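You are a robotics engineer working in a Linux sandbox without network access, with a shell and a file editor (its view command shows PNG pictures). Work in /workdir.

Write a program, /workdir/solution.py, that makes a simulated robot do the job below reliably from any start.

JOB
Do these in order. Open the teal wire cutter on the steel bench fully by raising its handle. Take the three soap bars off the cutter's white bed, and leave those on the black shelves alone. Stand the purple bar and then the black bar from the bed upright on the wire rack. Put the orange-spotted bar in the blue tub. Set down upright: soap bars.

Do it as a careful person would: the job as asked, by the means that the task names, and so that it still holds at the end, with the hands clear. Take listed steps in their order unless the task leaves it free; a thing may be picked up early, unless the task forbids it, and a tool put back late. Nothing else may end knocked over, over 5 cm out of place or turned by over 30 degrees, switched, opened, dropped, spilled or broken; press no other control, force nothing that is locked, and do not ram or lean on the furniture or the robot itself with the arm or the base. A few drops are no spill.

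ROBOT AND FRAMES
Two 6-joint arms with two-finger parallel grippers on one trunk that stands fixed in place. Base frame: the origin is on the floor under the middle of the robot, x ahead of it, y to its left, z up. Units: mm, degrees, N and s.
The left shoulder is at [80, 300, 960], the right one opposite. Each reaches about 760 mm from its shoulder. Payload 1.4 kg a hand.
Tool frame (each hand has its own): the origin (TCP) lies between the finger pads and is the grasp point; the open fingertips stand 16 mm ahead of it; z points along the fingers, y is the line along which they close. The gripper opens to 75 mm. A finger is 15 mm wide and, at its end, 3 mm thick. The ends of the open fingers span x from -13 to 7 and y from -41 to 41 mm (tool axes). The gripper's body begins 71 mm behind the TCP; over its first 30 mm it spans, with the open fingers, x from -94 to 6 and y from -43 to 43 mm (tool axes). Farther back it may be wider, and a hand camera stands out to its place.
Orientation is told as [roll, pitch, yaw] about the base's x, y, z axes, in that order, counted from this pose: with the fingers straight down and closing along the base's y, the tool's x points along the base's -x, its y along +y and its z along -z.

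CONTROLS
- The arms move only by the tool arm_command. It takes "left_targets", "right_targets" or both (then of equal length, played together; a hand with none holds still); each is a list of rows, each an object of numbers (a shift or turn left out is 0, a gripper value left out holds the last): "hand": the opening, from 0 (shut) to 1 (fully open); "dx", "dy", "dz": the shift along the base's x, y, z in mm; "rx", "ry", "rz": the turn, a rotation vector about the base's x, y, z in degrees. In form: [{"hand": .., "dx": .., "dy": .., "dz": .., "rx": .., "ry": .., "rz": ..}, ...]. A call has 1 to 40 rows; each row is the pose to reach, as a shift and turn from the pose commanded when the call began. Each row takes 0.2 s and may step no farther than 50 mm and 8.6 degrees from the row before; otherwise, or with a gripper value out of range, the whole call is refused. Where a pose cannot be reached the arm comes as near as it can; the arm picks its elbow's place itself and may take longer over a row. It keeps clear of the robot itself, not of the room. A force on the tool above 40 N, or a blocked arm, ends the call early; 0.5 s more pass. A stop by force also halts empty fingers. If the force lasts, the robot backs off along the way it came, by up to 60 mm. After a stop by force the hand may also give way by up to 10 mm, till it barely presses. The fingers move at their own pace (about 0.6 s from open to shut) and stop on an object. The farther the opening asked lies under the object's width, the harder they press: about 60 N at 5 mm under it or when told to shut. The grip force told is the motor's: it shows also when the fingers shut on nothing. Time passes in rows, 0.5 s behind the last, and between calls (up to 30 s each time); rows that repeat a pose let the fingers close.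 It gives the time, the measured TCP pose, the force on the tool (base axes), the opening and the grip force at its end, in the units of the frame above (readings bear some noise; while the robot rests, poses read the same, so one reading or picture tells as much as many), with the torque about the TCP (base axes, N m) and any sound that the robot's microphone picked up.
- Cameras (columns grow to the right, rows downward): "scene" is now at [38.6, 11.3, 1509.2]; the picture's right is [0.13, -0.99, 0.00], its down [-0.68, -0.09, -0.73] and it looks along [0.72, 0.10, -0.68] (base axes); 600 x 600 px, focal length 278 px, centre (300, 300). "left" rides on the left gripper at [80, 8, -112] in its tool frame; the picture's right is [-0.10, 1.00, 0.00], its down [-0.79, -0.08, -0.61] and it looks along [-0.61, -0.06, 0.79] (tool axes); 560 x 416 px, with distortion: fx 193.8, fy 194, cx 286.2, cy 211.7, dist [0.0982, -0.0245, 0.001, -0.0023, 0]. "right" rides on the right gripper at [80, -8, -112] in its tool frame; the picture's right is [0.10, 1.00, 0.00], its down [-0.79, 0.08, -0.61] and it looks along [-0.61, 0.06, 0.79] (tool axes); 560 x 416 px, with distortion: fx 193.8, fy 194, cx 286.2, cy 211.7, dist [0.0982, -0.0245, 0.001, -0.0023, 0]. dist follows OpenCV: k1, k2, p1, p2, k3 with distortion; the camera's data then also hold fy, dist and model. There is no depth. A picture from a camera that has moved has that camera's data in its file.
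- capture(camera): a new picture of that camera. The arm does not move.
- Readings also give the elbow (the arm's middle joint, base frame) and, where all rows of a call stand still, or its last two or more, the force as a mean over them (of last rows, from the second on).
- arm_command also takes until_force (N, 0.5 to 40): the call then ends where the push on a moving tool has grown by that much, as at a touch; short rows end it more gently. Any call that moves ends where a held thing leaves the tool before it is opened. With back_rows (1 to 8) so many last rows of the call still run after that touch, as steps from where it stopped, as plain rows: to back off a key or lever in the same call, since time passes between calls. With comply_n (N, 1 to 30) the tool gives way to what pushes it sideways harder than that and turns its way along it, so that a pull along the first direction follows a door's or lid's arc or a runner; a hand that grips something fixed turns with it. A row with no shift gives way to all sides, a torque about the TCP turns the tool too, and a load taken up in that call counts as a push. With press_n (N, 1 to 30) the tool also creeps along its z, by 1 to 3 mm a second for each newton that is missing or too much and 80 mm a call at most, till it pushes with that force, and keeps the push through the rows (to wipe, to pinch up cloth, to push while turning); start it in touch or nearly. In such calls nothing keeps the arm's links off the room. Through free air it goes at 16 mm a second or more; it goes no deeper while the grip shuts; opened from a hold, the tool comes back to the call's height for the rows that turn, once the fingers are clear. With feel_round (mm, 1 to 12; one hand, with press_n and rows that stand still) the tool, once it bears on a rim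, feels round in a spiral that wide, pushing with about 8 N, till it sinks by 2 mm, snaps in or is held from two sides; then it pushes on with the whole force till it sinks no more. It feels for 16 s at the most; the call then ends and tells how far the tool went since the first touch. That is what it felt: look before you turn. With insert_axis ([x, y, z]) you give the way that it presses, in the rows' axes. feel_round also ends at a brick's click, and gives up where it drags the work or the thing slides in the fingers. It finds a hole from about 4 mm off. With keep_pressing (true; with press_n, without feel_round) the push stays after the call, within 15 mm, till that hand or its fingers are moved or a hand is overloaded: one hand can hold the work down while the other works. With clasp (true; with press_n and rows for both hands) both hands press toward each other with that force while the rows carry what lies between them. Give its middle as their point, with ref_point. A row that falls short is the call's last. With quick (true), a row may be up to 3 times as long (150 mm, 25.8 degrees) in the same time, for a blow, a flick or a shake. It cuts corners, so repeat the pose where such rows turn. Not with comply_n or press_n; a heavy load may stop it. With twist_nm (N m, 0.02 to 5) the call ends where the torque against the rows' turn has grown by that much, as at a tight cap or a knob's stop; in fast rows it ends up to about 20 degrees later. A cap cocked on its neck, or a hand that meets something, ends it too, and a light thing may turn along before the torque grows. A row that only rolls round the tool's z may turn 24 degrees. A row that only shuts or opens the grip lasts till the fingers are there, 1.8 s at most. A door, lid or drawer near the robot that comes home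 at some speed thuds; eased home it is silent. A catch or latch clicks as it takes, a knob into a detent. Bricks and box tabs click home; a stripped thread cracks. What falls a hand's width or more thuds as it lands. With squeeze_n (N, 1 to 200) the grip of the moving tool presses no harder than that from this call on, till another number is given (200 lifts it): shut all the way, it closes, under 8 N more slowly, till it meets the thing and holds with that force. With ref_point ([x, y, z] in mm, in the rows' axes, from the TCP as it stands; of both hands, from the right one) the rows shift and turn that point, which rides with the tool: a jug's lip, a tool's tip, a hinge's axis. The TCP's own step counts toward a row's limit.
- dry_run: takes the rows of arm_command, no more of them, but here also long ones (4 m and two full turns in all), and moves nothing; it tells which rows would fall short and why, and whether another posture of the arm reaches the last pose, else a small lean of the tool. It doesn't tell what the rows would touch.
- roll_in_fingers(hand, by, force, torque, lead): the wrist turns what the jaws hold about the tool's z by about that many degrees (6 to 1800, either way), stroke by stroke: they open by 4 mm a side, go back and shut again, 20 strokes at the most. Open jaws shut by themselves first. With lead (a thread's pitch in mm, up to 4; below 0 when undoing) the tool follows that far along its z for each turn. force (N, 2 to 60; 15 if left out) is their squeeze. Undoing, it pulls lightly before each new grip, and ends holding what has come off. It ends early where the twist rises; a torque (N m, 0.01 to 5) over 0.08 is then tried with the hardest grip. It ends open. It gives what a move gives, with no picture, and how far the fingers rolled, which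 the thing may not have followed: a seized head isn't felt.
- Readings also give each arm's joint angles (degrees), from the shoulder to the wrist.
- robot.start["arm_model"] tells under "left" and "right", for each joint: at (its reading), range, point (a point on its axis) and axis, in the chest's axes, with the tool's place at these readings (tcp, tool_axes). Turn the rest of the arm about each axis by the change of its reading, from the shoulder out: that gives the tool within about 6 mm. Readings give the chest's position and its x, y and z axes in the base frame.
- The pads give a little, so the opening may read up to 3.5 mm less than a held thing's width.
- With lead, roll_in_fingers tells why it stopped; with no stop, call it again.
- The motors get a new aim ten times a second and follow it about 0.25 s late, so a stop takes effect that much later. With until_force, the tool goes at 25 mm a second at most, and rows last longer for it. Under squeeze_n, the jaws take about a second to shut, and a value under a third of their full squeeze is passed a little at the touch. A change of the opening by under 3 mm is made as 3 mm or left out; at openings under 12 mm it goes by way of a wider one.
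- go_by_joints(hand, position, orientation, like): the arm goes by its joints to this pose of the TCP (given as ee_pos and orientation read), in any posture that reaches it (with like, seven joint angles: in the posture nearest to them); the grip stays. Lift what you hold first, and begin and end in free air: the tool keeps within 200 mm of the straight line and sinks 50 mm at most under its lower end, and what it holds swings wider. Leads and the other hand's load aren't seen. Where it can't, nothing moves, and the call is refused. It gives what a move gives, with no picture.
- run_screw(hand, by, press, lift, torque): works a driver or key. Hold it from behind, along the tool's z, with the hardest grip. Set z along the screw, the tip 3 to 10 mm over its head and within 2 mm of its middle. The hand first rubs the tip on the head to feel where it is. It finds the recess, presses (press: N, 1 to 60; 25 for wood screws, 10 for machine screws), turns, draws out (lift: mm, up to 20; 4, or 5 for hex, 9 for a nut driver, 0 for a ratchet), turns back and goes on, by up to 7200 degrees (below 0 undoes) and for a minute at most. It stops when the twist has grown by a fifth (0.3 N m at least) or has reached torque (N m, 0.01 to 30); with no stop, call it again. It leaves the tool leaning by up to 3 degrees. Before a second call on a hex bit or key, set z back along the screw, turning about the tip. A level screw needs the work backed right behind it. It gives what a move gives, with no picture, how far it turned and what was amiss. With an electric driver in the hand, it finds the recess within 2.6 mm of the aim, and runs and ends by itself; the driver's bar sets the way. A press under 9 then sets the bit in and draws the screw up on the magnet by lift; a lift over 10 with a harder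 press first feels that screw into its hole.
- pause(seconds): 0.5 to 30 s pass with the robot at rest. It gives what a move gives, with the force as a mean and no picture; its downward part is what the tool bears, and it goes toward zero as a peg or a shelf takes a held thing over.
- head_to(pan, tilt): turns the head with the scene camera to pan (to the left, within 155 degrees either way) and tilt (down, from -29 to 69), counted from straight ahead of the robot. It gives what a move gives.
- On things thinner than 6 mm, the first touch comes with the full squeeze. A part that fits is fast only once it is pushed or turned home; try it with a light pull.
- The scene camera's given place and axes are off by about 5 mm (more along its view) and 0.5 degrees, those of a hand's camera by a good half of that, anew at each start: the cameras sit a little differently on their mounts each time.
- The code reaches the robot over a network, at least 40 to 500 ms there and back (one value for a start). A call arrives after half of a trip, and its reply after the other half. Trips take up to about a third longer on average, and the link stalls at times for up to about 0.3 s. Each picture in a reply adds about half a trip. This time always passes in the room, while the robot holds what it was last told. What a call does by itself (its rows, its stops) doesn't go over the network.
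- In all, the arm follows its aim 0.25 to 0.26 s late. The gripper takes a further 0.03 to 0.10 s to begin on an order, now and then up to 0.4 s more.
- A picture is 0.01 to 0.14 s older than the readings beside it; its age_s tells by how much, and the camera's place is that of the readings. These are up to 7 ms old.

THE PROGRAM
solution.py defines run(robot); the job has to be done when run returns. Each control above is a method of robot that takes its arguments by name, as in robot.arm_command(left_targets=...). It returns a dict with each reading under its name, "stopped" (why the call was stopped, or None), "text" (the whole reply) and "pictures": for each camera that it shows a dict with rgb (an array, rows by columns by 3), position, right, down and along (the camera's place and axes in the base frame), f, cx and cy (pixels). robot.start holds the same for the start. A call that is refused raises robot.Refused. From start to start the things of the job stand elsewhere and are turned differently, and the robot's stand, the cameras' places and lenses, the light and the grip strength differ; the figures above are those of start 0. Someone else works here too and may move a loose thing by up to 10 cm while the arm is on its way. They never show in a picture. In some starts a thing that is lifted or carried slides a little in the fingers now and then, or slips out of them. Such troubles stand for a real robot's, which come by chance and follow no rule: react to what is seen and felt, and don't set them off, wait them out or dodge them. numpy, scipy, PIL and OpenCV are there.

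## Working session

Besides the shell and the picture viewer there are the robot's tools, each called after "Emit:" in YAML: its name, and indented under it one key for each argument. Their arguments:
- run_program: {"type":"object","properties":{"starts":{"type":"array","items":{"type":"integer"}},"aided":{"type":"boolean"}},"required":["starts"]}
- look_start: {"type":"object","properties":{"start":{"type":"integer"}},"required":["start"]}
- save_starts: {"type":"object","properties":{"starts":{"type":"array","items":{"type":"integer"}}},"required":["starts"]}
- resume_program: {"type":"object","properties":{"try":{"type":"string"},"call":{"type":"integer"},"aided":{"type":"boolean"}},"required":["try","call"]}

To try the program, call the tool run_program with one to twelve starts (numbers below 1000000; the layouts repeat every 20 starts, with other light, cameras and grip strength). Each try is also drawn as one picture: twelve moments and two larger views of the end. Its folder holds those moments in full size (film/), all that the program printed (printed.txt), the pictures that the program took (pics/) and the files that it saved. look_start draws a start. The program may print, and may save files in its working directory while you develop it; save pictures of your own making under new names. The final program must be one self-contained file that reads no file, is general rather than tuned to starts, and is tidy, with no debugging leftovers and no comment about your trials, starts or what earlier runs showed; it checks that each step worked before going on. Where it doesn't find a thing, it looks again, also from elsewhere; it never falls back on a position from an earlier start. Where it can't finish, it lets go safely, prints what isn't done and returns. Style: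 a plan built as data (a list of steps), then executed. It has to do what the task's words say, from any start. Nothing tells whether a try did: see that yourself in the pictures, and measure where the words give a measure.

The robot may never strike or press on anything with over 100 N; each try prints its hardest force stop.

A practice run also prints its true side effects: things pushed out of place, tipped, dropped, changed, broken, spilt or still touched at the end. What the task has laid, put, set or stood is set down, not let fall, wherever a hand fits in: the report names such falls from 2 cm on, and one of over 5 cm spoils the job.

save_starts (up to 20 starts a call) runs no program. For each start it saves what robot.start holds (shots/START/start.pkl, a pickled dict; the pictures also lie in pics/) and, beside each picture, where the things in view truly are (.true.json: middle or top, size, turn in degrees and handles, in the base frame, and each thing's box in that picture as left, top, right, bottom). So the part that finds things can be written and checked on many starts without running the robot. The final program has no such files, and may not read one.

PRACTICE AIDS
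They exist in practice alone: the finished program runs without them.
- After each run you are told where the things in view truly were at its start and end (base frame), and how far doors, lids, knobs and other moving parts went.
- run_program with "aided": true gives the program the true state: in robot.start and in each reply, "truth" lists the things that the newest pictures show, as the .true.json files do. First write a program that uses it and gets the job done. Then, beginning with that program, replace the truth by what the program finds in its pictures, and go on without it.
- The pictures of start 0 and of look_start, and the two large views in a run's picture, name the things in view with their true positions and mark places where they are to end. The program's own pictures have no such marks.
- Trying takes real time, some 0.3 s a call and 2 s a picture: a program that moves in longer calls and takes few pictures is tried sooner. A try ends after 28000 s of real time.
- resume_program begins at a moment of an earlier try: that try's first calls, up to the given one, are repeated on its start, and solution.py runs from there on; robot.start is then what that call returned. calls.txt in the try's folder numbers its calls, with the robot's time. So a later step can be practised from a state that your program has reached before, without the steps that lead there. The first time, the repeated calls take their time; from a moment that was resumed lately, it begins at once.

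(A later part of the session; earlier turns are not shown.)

Emit:
run_program:
  starts: [100,101,102,103,104,105,106,107,108,109]

```text
start 100: the program ran to its end; ended at 230 s after 108 calls; force stops 0; side effects: none; picture: runs/025_start100/film.png
truly, at the start (base frame, mm): soap cutter handle middle [684.0, 100.0, 1054.0], turned to 50.0 degrees (shut 0.0, open 74.0); lavender soap bar middle [623.0, -59.0, 965.0], turned -99.0 degrees; wire drying rack top [554.0, -253.0, 912.0], turned 93.0 degrees; charcoal soap bar middle [605.0, 56.0, 965.0], turned 92.0 degrees; orange-spotted soap bar middle [605.0, 200.0, 965.0], turned 90.0 degrees; scrap tub middle [500.0, 410.0, 930.0], turned 90.0 degrees; soap crumb middle [382.0, 344.0, 891.0], turned 170.0 degrees; wire drying rack middle [554.0, -253.0, 901.0], turned 93.0 degrees; sponge middle [600.0, -480.0, 906.0]; wire soap cutter middle [574.0, 100.0, 922.0], turned 90.0 degrees; alcohol spray bottle middle [480.0, -640.0, 1002.0], turned -90.0 degrees; alcohol spray bottle trigger middle [480.0, -609.0, 1070.0], turned to -0.0 degrees (shut 0.0, open 20.0)
truly, at the end (base frame, mm): soap cutter handle middle [759.0, 100.0, 1039.0], turned to 86.0 degrees (shut 0.0, open 74.0); lavender soap bar middle [546.0, -216.0, 953.0], turned -89.0 degrees; wire drying rack top [552.0, -253.0, 912.0], turned 91.0 degrees; charcoal soap bar middle [553.0, -315.0, 953.0], turned 92.0 degrees; orange-spotted soap bar middle [491.0, 423.0, 936.0], turned 150.0 degrees; scrap tub middle [500.0, 410.0, 930.0], turned 90.0 degrees; alcohol spray bottle trigger middle [480.0, -609.0, 1070.0], turned to -0.0 degrees (shut 0.0, open 20.0); alcohol spray bottle middle [480.0, -640.0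, 1002.0], turned -90.0 degrees
truly, parts that move: soap cutter handle turns from 0 (shut) to 74 (open) degrees: 50 at the start, 50 to 86 on the way, 86 at the end; alcohol spray bottle trigger turns from 0 (shut) to 20 (open) degrees: -0 at the start, -0 to -0 on the way, -0 at the end; ninth wire peg turns from 0 (shut) to 360 (open) degrees: 0 at the start, 0 to 0 on the way, 0 at the end; eighth wire peg turns from 0 (shut) to 360 (open) degrees: -0 at the start, -0 to -0 on the way, -0 at the end; tenth wire peg turns from 0 (shut) to 360 (open) degrees: -0 at the start, -0 to -0 on the way, -0 at the end; seventh wire peg turns from 0 (shut) to 360 (open) degrees: -0 at the start, -0 to -0 on the way, -0 at the end; sixth wire peg turns from 0 (shut) to 360 (open) degrees: 0 at the start, 0 to 0 on the way, 0 at the end; soap box flap turns from 0 (shut) to 135 (open) degrees: 135 at the start, 135 to 135 on the way, 135 at the end
the right hand takes the purple bar to the rack
the right hand takes the black bar to the rack
the left hand takes the orange bar to the tub

start 101: the program ran to its end; ended at 233 s after 113 calls; force stops 0; side effects: none; picture: runs/025_start101/film.png
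truly, at the start (base frame, mm): soap cutter handle middle [634.0, 350.0, 1054.0], turned to 50.0 degrees (shut 0.0, open 74.0); lavender soap bar middle [555.0, 194.0, 965.0], turned 88.0 degrees; wire drying rack top [422.0, -48.0, 912.0], turned -152.0 degrees; charcoal soap bar middle [555.0, 306.0, 965.0], turned 92.0 degrees; scrap tub middle [450.0, 660.0, 930.0], turned 90.0 degrees; alcohol spray bottle middle [430.0, -390.0, 1002.0], turned -90.0 degrees; alcohol spray bottle trigger middle [430.0, -359.0, 1070.0], turned to -0.0 degrees (shut 0.0, open 20.0); fifth wire peg middle [528.0, 327.0, 1104.0], turned to 0.0 degrees (shut 0.0, open 360.0); third wire peg middle [528.0, 270.0, 1104.0], turned to -0.0 degrees (shut 0.0, open 360.0); second wire peg middle [528.0, 241.0, 1104.0], turned to -0.0 degrees (shut 0.0, open 360.0); seventh wire peg middle [528.0, 384.0, 1104.0], turned to -0.0 degrees (shut 0.0, open 360.0); first wire peg middle [528.0, 213.0, 1104.0], turned to 0.0 degrees (shut 0.0, open 360.0); eighth wire peg middle [528.0, 413.0, 1104.0], turned to -0.0 degrees (shut 0.0, open 360.0); ninth wire peg middle [528.0, 441.0, 1104.0], turned to 0.0 degrees (shut 0.0, open 360.0); wire soap cutter middle [524.0, 350.0, 922.0], turned 90.0 degrees; tenth wire peg middle [528.0, 470.0, 1104.0], turned to -0.0 degrees (shut 0.0, open 360.0)
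truly, at the end (base frame, mm): soap cutter handle middle [709.0, 350.0, 1039.0], turned to 86.0 degrees (shut 0.0, open 74.0); lavender soap bar middle [476.0, -16.0, 953.0], turned 28.0 degrees; charcoal soap bar middle [388.0, -57.0, 953.0], turned 27.0 degrees; orange-spotted soap bar middle [450.0, 669.0, 936.0], turned 149.0 degrees; scrap tub middle [450.0, 660.0, 930.0], turned 90.0 degrees; alcohol spray bottle middle [430.0, -390.0, 1002.0], turned -90.0 degrees; soap crumb middle [426.0, 681.0, 896.0], turned -73.0 degrees; soap crumb middle [480.0, 663.0, 896.0], turned -33.0 degrees
truly, parts that move: soap cutter handle turns from 0 (shut) to 74 (open) degrees: 50 at the start, 50 to 86 on the way, 86 at the end; alcohol spray bottle trigger turns from 0 (shut) to 20 (open) degrees: -0 at the start, -0 to -0 on the way, -0 at the end; fifth wire peg turns from 0 (shut) to 360 (open) degrees: 0 at the start, 0 to 0 on the way, 0 at the end; third wire peg turns from 0 (shut) to 360 (open) degrees: -0 at the start, -0 to -0 on the way, -0 at the end; second wire peg turns from 0 (shut) to 360 (open) degrees: -0 at the start, -0 to -0 on the way, -0 at the end; seventh wire peg turns from 0 (shut) to 360 (open) degrees: -0 at the start, -0 to -0 on the way, -0 at the end; first wire peg turns from 0 (shut) to 360 (open) degrees: 0 at the start, 0 to 0 on the way, 0 at the end; eighth wire peg turns from 0 (shut) to 360 (open) degrees: -0 at the start, -0 to -0 on the way, -0 at the end
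the left hand takes the purple bar to the rack
the left hand takes the black bar to the rack
the left hand takes the orange bar to the tub

start 102: the program ran to its end; ended at 344 s after 152 calls; force stops 0; side effects: none; picture: runs/025_start102/film.png
truly, at the start (base frame, mm): soap cutter handle middle [734.0, -50.0, 1054.0], turned to 50.0 degrees (shut 0.0, open 74.0); lavender soap bar middle [655.0, -206.0, 965.0], turned 88.0 degrees; wire drying rack top [566.0, -427.0, 912.0], turned -78.0 degrees; charcoal soap bar middle [655.0, -94.0, 965.0], turned 92.0 degrees; orange-spotted soap bar middle [655.0, 50.0, 965.0], turned 90.0 degrees; scrap tub middle [550.0, 260.0, 930.0], turned 90.0 degrees; wire drying rack middle [566.0, -427.0, 901.0], turned -78.0 degrees; wire soap cutter middle [624.0, -50.0, 922.0], turned 90.0 degrees
truly, at the end (base frame, mm): soap cutter handle middle [809.0, -50.0, 1039.0], turned to 86.0 degrees (shut 0.0, open 74.0); lavender soap bar middle [559.0, -385.0, 953.0], turned 103.0 degrees; charcoal soap bar middle [580.0, -482.0, 953.0], turned 101.0 degrees; orange-spotted soap bar middle [543.0, 266.0, 936.0], turned 137.0 degrees; scrap tub middle [550.0, 260.0, 930.0], turned 90.0 degrees
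truly, parts that move: soap cutter handle turns from 0 (shut) to 74 (open) degrees: 50 at the start, 50 to 86 on the way, 86 at the end; alcohol spray bottle trigger turns from 0 (shut) to 20 (open) degrees: -0 at the start, -0 to -0 on the way, -0 at the end; first wire peg turns from 0 (shut) to 360 (open) degrees: 0 at the start, 0 to 0 on the way, 0 at the end; second wire peg turns from 0 (shut) to 360 (open) degrees: -0 at the start, -0 to -0 on the way, 0 at the end; third wire peg turns from 0 (shut) to 360 (open) degrees: -0 at the start, -0 to -0 on the way, -0 at the end; fourth wire peg turns from 0 (shut) to 360 (open) degrees: -0 at the start, -0 to -0 on the way, -0 at the end; fifth wire peg turns from 0 (shut) to 360 (open) degrees: 0 at the start, 0 to 0 on the way, 0 at the end; seventh wire peg turns from 0 (shut) to 360 (open) degrees: -0 at the start, -0 to -0 on the way, -0 at the end
the right hand takes the purple bar to the rack
the right hand takes the black bar to the rack
the left hand takes the orange bar to the tub

start 103: the program ran to its end; ended at 338 s after 147 calls; force stops 0; side effects: none; picture: runs/025_start103/film.png
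truly, at the start (base frame, mm): soap cutter handle middle [784.0, -200.0, 1054.0], turned to 50.0 degrees (shut 0.0, open 74.0); lavender soap bar middle [705.0, -356.0, 965.0], turned 88.0 degrees; wire drying rack top [608.0, -516.0, 912.0], turned -5.0 degrees; charcoal soap bar middle [705.0, -244.0, 965.0], turned 92.0 degrees; orange-spotted soap bar middle [705.0, -100.0, 965.0], turned 90.0 degrees; scrap tub middle [600.0, 110.0, 930.0], turned 90.0 degrees; soap crumb middle [482.0, 44.0, 891.0], turned 170.0 degrees; wire drying rack middle [608.0, -516.0, 901.0], turned -5.0 degrees; wire soap cutter middle [674.0, -200.0, 922.0], turned 90.0 degrees; rubber stamp middle [630.0, 590.0, 926.0], turned 90.0 degrees; ink pad middle [565.0, 695.0, 898.0], turned 90.0 degrees; soap box flap middle [695.0, 598.0, 1007.0], turned to 135.0 degrees (shut 0.0, open 135.0)
truly, at the end (base frame, mm): soap cutter handle middle [859.0, -200.0, 1039.0], turned to 86.0 degrees (shut 0.0, open 74.0); lavender soap bar middle [643.0, -513.0, 953.0], turned 38.0 degrees; wire drying rack top [609.0, -517.0, 912.0], turned -5.0 degrees; charcoal soap bar middle [554.0, -509.0, 953.0], turned 22.0 degrees; orange-spotted soap bar middle [597.0, 118.0, 936.0], turned 135.0 degrees; scrap tub middle [600.0, 110.0, 930.0], turned 90.0 degrees
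truly, parts that move: soap cutter handle turns from 0 (shut) to 74 (open) degrees: 50 at the start, 50 to 86 on the way, 86 at the end; soap box flap turns from 0 (shut) to 135 (open) degrees: 135 at the start, 135 to 135 on the way, 135 at the end; alcohol spray bottle trigger turns from 0 (shut) to 20 (open) degrees: -0 at the start, -0 to -0 on the way, -0 at the end; fifth wire peg turns from 0 (shut) to 360 (open) degrees: 0 at the start, 0 to 0 on the way, 0 at the end; sixth wire peg turns from 0 (shut) to 360 (open) degrees: 0 at the start, 0 to 0 on the way, 0 at the end; fourth wire peg turns from 0 (shut) to 360 (open) degrees: -0 at the start, -0 to -0 on the way, -0 at the end; seventh wire peg turns from 0 (shut) to 360 (open) degrees: -0 at the start, -0 to -0 on the way, -0 at the end; third wire peg turns from 0 (shut) to 360 (open) degrees: -0 at the start, -0 to -0 on the way, -0 at the end
the right hand takes the purple bar to the rack
the right hand takes the black bar to the rack
the right hand takes the orange bar to the tub

start 104: the program ran to its end; ended at 283 s after 130 calls; force stops 0; side effects: none; picture: runs/025_start104/film.png
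truly, at the start (base frame, mm): soap cutter handle middle [734.0, 50.0, 1054.0], turned to 50.0 degrees (shut 0.0, open 74.0); lavender soap bar middle [655.0, -106.0, 965.0], turned 88.0 degrees; wire drying rack top [522.0, -299.0, 912.0], turned -90.0 degrees; charcoal soap bar middle [655.0, 6.0, 965.0], turned 92.0 degrees; orange-spotted soap bar middle [655.0, 150.0, 965.0], turned 90.0 degrees; scrap tub middle [550.0, 360.0, 930.0], turned 90.0 degrees; wire drying rack middle [522.0, -299.0, 901.0], turned -90.0 degrees; sponge middle [650.0, -530.0, 906.0]; wire soap cutter middle [624.0, 50.0, 922.0], turned 90.0 degrees
truly, at the end (base frame, mm): soap cutter handle middle [809.0, 50.0, 1039.0], turned to 86.0 degrees (shut 0.0, open 74.0); lavender soap bar middle [526.0, -257.0, 953.0], turned 90.0 degrees; wire drying rack top [523.0, -299.0, 912.0], turned -90.0 degrees; charcoal soap bar middle [500.0, -369.0, 953.0], turned 88.0 degrees; orange-spotted soap bar middle [534.0, 361.0, 936.0], turned 150.0 degrees; scrap tub middle [547.0, 360.0, 930.0], turned 89.0 degrees; alcohol spray bottle trigger middle [530.0, -659.0, 1070.0], turned to -0.0 degrees (shut 0.0, open 20.0)
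truly, parts that move: soap cutter handle turns from 0 (shut) to 74 (open) degrees: 50 at the start, 49.9 to 86 on the way, 86 at the end; alcohol spray bottle trigger turns from 0 (shut) to 20 (open) degrees: -0 at the start, -0 to -0 on the way, -0 at the end; soap box flap turns from 0 (shut) to 135 (open) degrees: 135 at the start, 135 to 135 on the way, 135 at the end; tenth wire peg turns from 0 (shut) to 360 (open) degrees: -0 at the start, -0 to -0 on the way, -0 at the end; ninth wire peg turns from 0 (shut) to 360 (open) degrees: 0 at the start, 0 to 0 on the way, 0 at the end; eleventh wire peg turns from 0 (shut) to 360 (open) degrees: -0 at the start, -0 to -0 on the way, -0 at the end; eighth wire peg turns from 0 (shut) to 360 (open) degrees: -0 at the start, -0 to -0 on the way, -0 at the end; seventh wire peg turns from 0 (shut) to 360 (open) degrees: -0 at the start, -0 to -0 on the way, -0 at the end
the right hand takes the purple bar to the rack
the right hand takes the black bar to the rack
the left hand takes the orange bar to the tub

start 105: the program ran to its end; ended at 309 s after 147 calls; force stops 0; side effects: none; picture: runs/025_start105/film.png
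truly, at the start (base frame, mm): soap cutter handle middle [684.0, 0.0, 1054.0], turned to 50.0 degrees (shut 0.0, open 74.0); lavender soap bar middle [605.0, -156.0, 965.0], turned 88.0 degrees; wire drying rack top [527.0, -344.0, 912.0], turned -156.0 degrees; charcoal soap bar middle [605.0, -44.0, 965.0], turned 92.0 degrees; orange-spotted soap bar middle [605.0, 100.0, 965.0], turned 90.0 degrees; scrap tub middle [500.0, 310.0, 930.0], turned 90.0 degrees; wire drying rack middle [527.0, -344.0, 901.0], turned -156.0 degrees; eleventh wire peg middle [578.0, 148.0, 1104.0], turned to -0.0 degrees (shut 0.0, open 360.0); sponge middle [600.0, -580.0, 906.0]; wire soap cutter middle [574.0, 0.0, 922.0], turned 90.0 degrees
truly, at the end (base frame, mm): soap cutter handle middle [759.0, 0.0, 1039.0], turned to 86.0 degrees (shut 0.0, open 74.0); lavender soap bar middle [582.0, -322.0, 953.0], turned 43.0 degrees; wire drying rack top [529.0, -345.0, 912.0], turned -156.0 degrees; charcoal soap bar middle [475.0, -362.0, 953.0], turned 25.0 degrees; orange-spotted soap bar middle [491.0, 313.0, 936.0], turned 153.0 degrees; scrap tub middle [500.0, 310.0, 930.0], turned 90.0 degrees; alcohol spray bottle trigger middle [480.0, -709.0, 1070.0], turned to -0.0 degrees (shut 0.0, open 20.0); alcohol spray bottle middle [480.0, -740.0, 1002.0], turned -90.0 degrees
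truly, parts that move: soap cutter handle turns from 0 (shut) to 74 (open) degrees: 50 at the start, 50 to 86 on the way, 86 at the end; eleventh wire peg turns from 0 (shut) to 360 (open) degrees: -0 at the start, -0 to -0 on the way, -0 at the end; alcohol spray bottle trigger turns from 0 (shut) to 20 (open) degrees: -0 at the start, -0 to -0 on the way, -0 at the end; tenth wire peg turns from 0 (shut) to 360 (open) degrees: -0 at the start, -0 to -0 on the way, -0 at the end; ninth wire peg turns from 0 (shut) to 360 (open) degrees: 0 at the start, 0 to 0 on the way, 0 at the end; eighth wire peg turns from 0 (shut) to 360 (open) degrees: -0 at the start, -0 to -0 on the way, -0 at the end; seventh wire peg turns from 0 (shut) to 360 (open) degrees: -0 at the start, -0 to -0 on the way, -0 at the end; second wire peg turns from 0 (shut) to 360 (open) degrees: -0 at the start, -0 to -0 on the way, -0 at the end
stand the purple bar on the rack: the purple bar slid in the fingers
the right hand takes the purple bar to the rack
the right hand takes the black bar to the rack
the left hand takes the orange bar to the tub

start 106: the program ran to its end; ended at 223 s after 106 calls; force stops 0; side effects: none; picture: runs/025_start106/film.png
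truly, at the start (base frame, mm): soap cutter handle middle [634.0, 150.0, 1054.0], turned to 50.0 degrees (shut 0.0, open 74.0); lavender soap bar middle [590.0, -14.0, 965.0], turned 88.0 degrees; wire drying rack top [508.0, -237.0, 912.0], turned -145.0 degrees; charcoal soap bar middle [555.0, 106.0, 965.0], turned 92.0 degrees; orange-spotted soap bar middle [555.0, 250.0, 965.0], turned 90.0 degrees; scrap tub middle [450.0, 460.0, 930.0], turned 90.0 degrees; alcohol spray bottle trigger middle [430.0, -559.0, 1070.0], turned to -0.0 degrees (shut 0.0, open 20.0); eleventh wire peg middle [528.0, 298.0, 1104.0], turned to -0.0 degrees (shut 0.0, open 360.0); ninth wire peg middle [528.0, 241.0, 1104.0], turned to 0.0 degrees (shut 0.0, open 360.0); alcohol spray bottle middle [430.0, -590.0, 1002.0], turned -90.0 degrees; eighth wire peg middle [528.0, 213.0, 1104.0], turned to -0.0 degrees (shut 0.0, open 360.0); seventh wire peg middle [528.0, 184.0, 1104.0], turned to -0.0 degrees (shut 0.0, open 360.0); sixth wire peg middle [528.0, 155.0, 1104.0], turned to 0.0 degrees (shut 0.0, open 360.0); soap crumb middle [480.0, 463.0, 896.0], turned -33.0 degrees; fifth wire peg middle [528.0, 127.0, 1104.0], turned to 0.0 degrees (shut 0.0, open 360.0); fourth wire peg middle [528.0, 98.0, 1104.0], turned to -0.0 degrees (shut 0.0, open 360.0)
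truly, at the end (base frame, mm): soap cutter handle middle [709.0, 150.0, 1039.0], turned to 86.0 degrees (shut 0.0, open 74.0); lavender soap bar middle [530.0, -214.0, 953.0], turned 50.0 degrees; wire drying rack top [509.0, -237.0, 912.0], turned -145.0 degrees; charcoal soap bar middle [457.0, -277.0, 953.0], turned 50.0 degrees; orange-spotted soap bar middle [450.0, 472.0, 936.0], turned 149.0 degrees; scrap tub middle [450.0, 460.0, 930.0], turned 90.0 degrees; alcohol spray bottle middle [430.0, -590.0, 1002.0], turned -90.0 degrees; soap crumb middle [426.0, 481.0, 896.0], turned -73.0 degrees; soap crumb middle [468.0, 434.0, 896.0], turned -113.0 degrees; soap crumb middle [480.0, 463.0, 896.0], turned -33.0 degrees
truly, parts that move: soap cutter handle turns from 0 (shut) to 74 (open) degrees: 50 at the start, 50 to 86 on the way, 86 at the end; alcohol spray bottle trigger turns from 0 (shut) to 20 (open) degrees: -0 at the start, -0 to -0 on the way, -0 at the end; eleventh wire peg turns from 0 (shut) to 360 (open) degrees: -0 at the start, -0 to -0 on the way, -0 at the end; ninth wire peg turns from 0 (shut) to 360 (open) degrees: 0 at the start, 0 to 0 on the way, -0 at the end; eighth wire peg turns from 0 (shut) to 360 (open) degrees: -0 at the start, -0 to -0 on the way, -0 at the end; seventh wire peg turns from 0 (shut) to 360 (open) degrees: -0 at the start, -0 to -0 on the way, -0 at the end; sixth wire peg turns from 0 (shut) to 360 (open) degrees: 0 at the start, 0 to 0 on the way, -0 at the end; fifth wire peg turns from 0 (shut) to 360 (open) degrees: 0 at the start, 0 to 0 on the way, -0 at the end
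the right hand takes the purple bar to the rack
the right hand takes the black bar to the rack
the left hand takes the orange bar to the tub

start 107: the program ran to its end; ended at 444 s after 186 calls; force stops 0; side effects: none; picture: runs/025_start107/film.png
truly, at the start (base frame, mm): soap cutter handle middle [784.0, 200.0, 1054.0], turned to 50.0 degrees (shut 0.0, open 74.0); lavender soap bar middle [705.0, 44.0, 965.0], turned 88.0 degrees; wire drying rack top [711.0, -159.0, 912.0], turned 11.0 degrees; charcoal soap bar middle [705.0, 156.0, 965.0], turned 92.0 degrees; orange-spotted soap bar middle [705.0, 300.0, 965.0], turned 90.0 degrees; scrap tub middle [600.0, 510.0, 930.0], turned 90.0 degrees; soap crumb middle [482.0, 444.0, 891.0], turned 170.0 degrees; sponge middle [700.0, -380.0, 906.0]; alcohol spray bottle middle [580.0, -540.0, 1002.0], turned -90.0 degrees; wire soap cutter middle [674.0, 200.0, 922.0], turned 90.0 degrees; alcohol spray bottle trigger middle [580.0, -509.0, 1070.0], turned to -0.0 degrees (shut 0.0, open 20.0); wire drying rack middle [711.0, -159.0, 901.0], turned 11.0 degrees
truly, at the end (base frame, mm): soap cutter handle middle [859.0, 200.0, 1039.0], turned to 86.0 degrees (shut 0.0, open 74.0); lavender soap bar middle [694.0, -163.0, 953.0], turned 9.0 degrees; charcoal soap bar middle [631.0, -173.0, 953.0], turned 11.0 degrees; orange-spotted soap bar middle [589.0, 515.0, 936.0], turned 153.0 degrees; scrap tub middle [600.0, 510.0, 930.0], turned 90.0 degrees
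truly, parts that move: soap cutter handle turns from 0 (shut) to 74 (open) degrees: 50 at the start, 50 to 86 on the way, 86 at the end; alcohol spray bottle trigger turns from 0 (shut) to 20 (open) degrees: -0 at the start, -0 to -0 on the way, -0 at the end; sixth wire peg turns from 0 (shut) to 360 (open) degrees: 0 at the start, 0 to 0 on the way, -0 at the end; seventh wire peg turns from 0 (shut) to 360 (open) degrees: -0 at the start, -0 to -0 on the way, -0 at the end; fifth wire peg turns from 0 (shut) to 360 (open) degrees: 0 at the start, 0 to 0 on the way, 0 at the end; eighth wire peg turns from 0 (shut) to 360 (open) degrees: -0 at the start, -0 to -0 on the way, -0 at the end; fourth wire peg turns from 0 (shut) to 360 (open) degrees: -0 at the start, -0 to -0 on the way, -0 at the end; third wire peg turns from 0 (shut) to 360 (open) degrees: -0 at the start, -0 to -0 on the way, -0 at the end
the left hand takes the purple bar to the bench
the right hand takes the purple bar to the rack
the left hand takes the black bar to the bench
the right hand takes the black bar to the rack
the left hand takes the orange bar to the tub

start 108: the program ran to its end; ended at 232 s after 112 calls; force stops 0; side effects: none; picture: runs/025_start108/film.png
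truly, at the start (base frame, mm): soap cutter handle middle [684.0, 200.0, 1054.0], turned to 50.0 degrees (shut 0.0, open 74.0); lavender soap bar middle [605.0, 44.0, 965.0], turned 88.0 degrees; wire drying rack top [546.0, -221.0, 912.0], turned 155.0 degrees; charcoal soap bar middle [605.0, 156.0, 965.0], turned 92.0 degrees; orange-spotted soap bar middle [605.0, 300.0, 965.0], turned 90.0 degrees; scrap tub middle [500.0, 510.0, 930.0], turned 90.0 degrees; soap crumb middle [382.0, 444.0, 891.0], turned 170.0 degrees; wire drying rack middle [546.0, -221.0, 901.0], turned 155.0 degrees; sponge middle [600.0, -380.0, 906.0]; alcohol spray bottle middle [480.0, -540.0, 1002.0], turned -90.0 degrees; wire soap cutter middle [574.0, 200.0, 922.0], turned 90.0 degrees; alcohol spray bottle trigger middle [480.0, -509.0, 1070.0], turned to -0.0 degrees (shut 0.0, open 20.0)
truly, at the end (base frame, mm): soap cutter handle middle [759.0, 200.0, 1039.0], turned to 86.0 degrees (shut 0.0, open 74.0); lavender soap bar middle [566.0, -231.0, 953.0], turned 153.0 degrees; charcoal soap bar middle [474.0, -172.0, 953.0], turned 4.0 degrees; orange-spotted soap bar middle [500.0, 518.0, 936.0], turned 148.0 degrees; scrap tub middle [500.0, 510.0, 930.0], turned 90.0 degrees; alcohol spray bottle trigger middle [480.0, -509.0, 1070.0], turned to -0.0 degrees (shut 0.0, open 20.0); alcohol spray bottle middle [480.0, -540.0, 1002.0], turned -90.0 degrees; soap crumb middle [476.0, 531.0, 896.0], turned -73.0 degrees
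truly, parts that move: soap cutter handle turns from 0 (shut) to 74 (open) degrees: 50 at the start, 50 to 86 on the way, 86 at the end; alcohol spray bottle trigger turns from 0 (shut) to 20 (open) degrees: -0 at the start, -0 to -0 on the way, -0 at the end; sixth wire peg turns from 0 (shut) to 360 (open) degrees: 0 at the start, 0 to 0 on the way, 0 at the end; fifth wire peg turns from 0 (shut) to 360 (open) degrees: 0 at the start, 0 to 0 on the way, 0 at the end; seventh wire peg turns from 0 (shut) to 360 (open) degrees: -0 at the start, -0 to -0 on the way, -0 at the end; fourth wire peg turns from 0 (shut) to 360 (open) degrees: -0 at the start, -0 to -0 on the way, -0 at the end; third wire peg turns from 0 (shut) to 360 (open) degrees: -0 at the start, -0 to -0 on the way, -0 at the end; second wire peg turns from 0 (shut) to 360 (open) degrees: -0 at the start, -0 to -0 on the way, -0 at the end
the right hand takes the purple bar to the rack
the left hand takes the black bar to the rack
the left hand takes the orange bar to the tub

start 109: the program ran to its end; ended at 225 s after 115 calls; force stops 0; side effects: none; picture: runs/025_start109/film.png
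truly, at the start (base frame, mm): soap cutter handle middle [684.0, 100.0, 1054.0], turned to 50.0 degrees (shut 0.0, open 74.0); lavender soap bar middle [605.0, -56.0, 965.0], turned 88.0 degrees; wire drying rack top [524.0, -318.0, 912.0], turned -178.0 degrees; charcoal soap bar middle [605.0, 56.0, 965.0], turned 92.0 degrees; orange-spotted soap bar middle [605.0, 200.0, 965.0], turned 90.0 degrees; scrap tub middle [500.0, 410.0, 930.0], turned 90.0 degrees; soap crumb middle [382.0, 344.0, 891.0], turned 170.0 degrees; wire drying rack middle [524.0, -318.0, 901.0], turned -178.0 degrees; sponge middle [600.0, -480.0, 906.0]; wire soap cutter middle [574.0, 100.0, 922.0], turned 90.0 degrees; alcohol spray bottle middle [480.0, -640.0, 1002.0], turned -90.0 degrees; alcohol spray bottle trigger middle [480.0, -609.0, 1070.0], turned to -0.0 degrees (shut 0.0, open 20.0)
truly, at the end (base frame, mm): soap cutter handle middle [759.0, 100.0, 1039.0], turned to 86.0 degrees (shut 0.0, open 74.0); lavender soap bar middle [565.0, -307.0, 953.0], turned 30.0 degrees; charcoal soap bar middle [475.0, -313.0, 953.0], turned 30.0 degrees; orange-spotted soap bar middle [493.0, 423.0, 936.0], turned 150.0 degrees; scrap tub middle [500.0, 410.0, 930.0], turned 90.0 degrees; alcohol spray bottle trigger middle [480.0, -609.0, 1070.0], turned to -0.0 degrees (shut 0.0, open 20.0); alcohol spray bottle middle [480.0, -640.0, 1002.0], turned -90.0 degrees
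truly, parts that move: soap cutter handle turns from 0 (shut) to 74 (open) degrees: 50 at the start, 50 to 86 on the way, 86 at the end; alcohol spray bottle trigger turns from 0 (shut) to 20 (open) degrees: -0 at the start, -0 to -0 on the way, -0 at the end; tenth wire peg turns from 0 (shut) to 360 (open) degrees: -0 at the start, -0 to -0 on the way, 0 at the end; ninth wire peg turns from 0 (shut) to 360 (open) degrees: 0 at the start, 0 to 0 on the way, 0 at the end; eleventh wire peg turns from 0 (shut) to 360 (open) degrees: -0 at the start, -0 to -0 on the way, -0 at the end; eighth wire peg turns from 0 (shut) to 360 (open) degrees: -0 at the start, -0 to -0 on the way, -0 at the end; seventh wire peg turns from 0 (shut) to 360 (open) degrees: -0 at the start, -0 to -0 on the way, -0 at the end; soap box flap turns from 0 (shut) to 135 (open) degrees: 135 at the start, 135 to 135 on the way, 135 at the end
the right hand takes the purple bar to the rack
the right hand takes the black bar to the rack
the left hand takes the orange bar to the tub
```

```bash
cd /workdir && cmp solution.py dev/lib.py && echo same && ls runs | tail -12 && ls runs/025_start103 && for s in 102 103 104 105; do echo $s $(ls runs/025_start$s/pics | grep -c png); done
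python3 - <<'EOF'
import numpy as np
# start: rack (x,y,yaw), purple, black (x,y,yaw), tub, orange -- from the reports above
D={100:((552,-253,91),(546,-216,-89),(553,-315,92),(500,410),(491,423,150)),
101:((422,-48,-152),(476,-16,28),(388,-57,27),(450,660),(450,669,149)),
102:((566,-427,-78),(559,-385,103),(580,-482,101),(550,260),(543,266,137)),
103:((609,-517,-5),(643,-513,38),(554,-509,22),(600,110),(597,118,135)),
104:((523,-299,-90),(526,-257,90),(500,-369,88),(547,360),(534,361,150)),
105:((529,-345,-156),(582,-322,43),(475,-362,25),(500,310),(491,313,153)),
106:((509,-237,-145),(530,-214,50),(457,-277,50),(450,460),(450,472,149)),
107:((711,-159,11),(694,-163,9),(631,-173,11),(600,510),(589,515,153)),
108:((546,-221,155),(566,-231,153),(474,-172,4),(500,510),(500,518,148)),
109:((524,-318,-178),(565,-307,30),(475,-313,30),(500,410),(493,423,150))}
R=lambda a:np.array([[np.cos(np.radians(a)),-np.sin(np.radians(a))],[np.sin(np.radians(a)),np.cos(np.radians(a))]])
C=np.array([(a*14,b*31.5) for a in(-1,1) for b in(-1,1)])
for s,(r,p,b,t,o) in D.items():
    out=[]
    for q in (p,b):
        P=(C@R(q[2]).T+q[:2]-np.array(r[:2]))@R(r[2]); out.append((np.array([125,55])-np.abs(P).max(0)).round().tolist())
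    P=C@R(o[2]).T+o[:2]-np.array(t)
    print(s,'room to the rack edge (along, across)',out,'room to tub wall',round(66-np.abs(P).max()))
EOF
```

```text
same
024_start37
024_start47
025_start100
025_start101
025_start102
025_start103
025_start104
025_start105
025_start106
025_start107
025_start108
025_start109
calls.txt
film
film.png
pics
printed.txt
solution.py
102 42
103 41
104 38
105 40
100 room to the rack edge (along, across) [[74.0, 18.0], [48.0, 23.0]] room to tub wall 19
101 room to the rack edge (along, across) [[48.0, 21.0], [76.0, 15.0]] room to tub wall 23
102 room to the rack edge (along, across) [[68.0, 21.0], [54.0, 21.0]] room to tub wall 27
103 room to the rack edge (along, across) [[60.0, 15.0], [43.0, 17.0]] room to tub wall 26
104 room to the rack edge (along, across) [[69.0, 20.0], [40.0, 0.0]] room to tub wall 25
105 room to the rack edge (along, across) [[44.0, 20.0], [54.0, 17.0]] room to tub wall 29
106 room to the rack edge (along, across) [[73.0, 14.0], [38.0, 18.0]] room to tub wall 20
107 room to the rack edge (along, across) [[92.0, 22.0], [30.0, 22.0]] room to tub wall 27
108 room to the rack edge (along, across) [[88.0, 22.0], [12.0, 7.0]] room to tub wall 24
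109 room to the rack edge (along, across) [[56.0, 11.0], [49.0, 14.0]] room to tub wall 19
```

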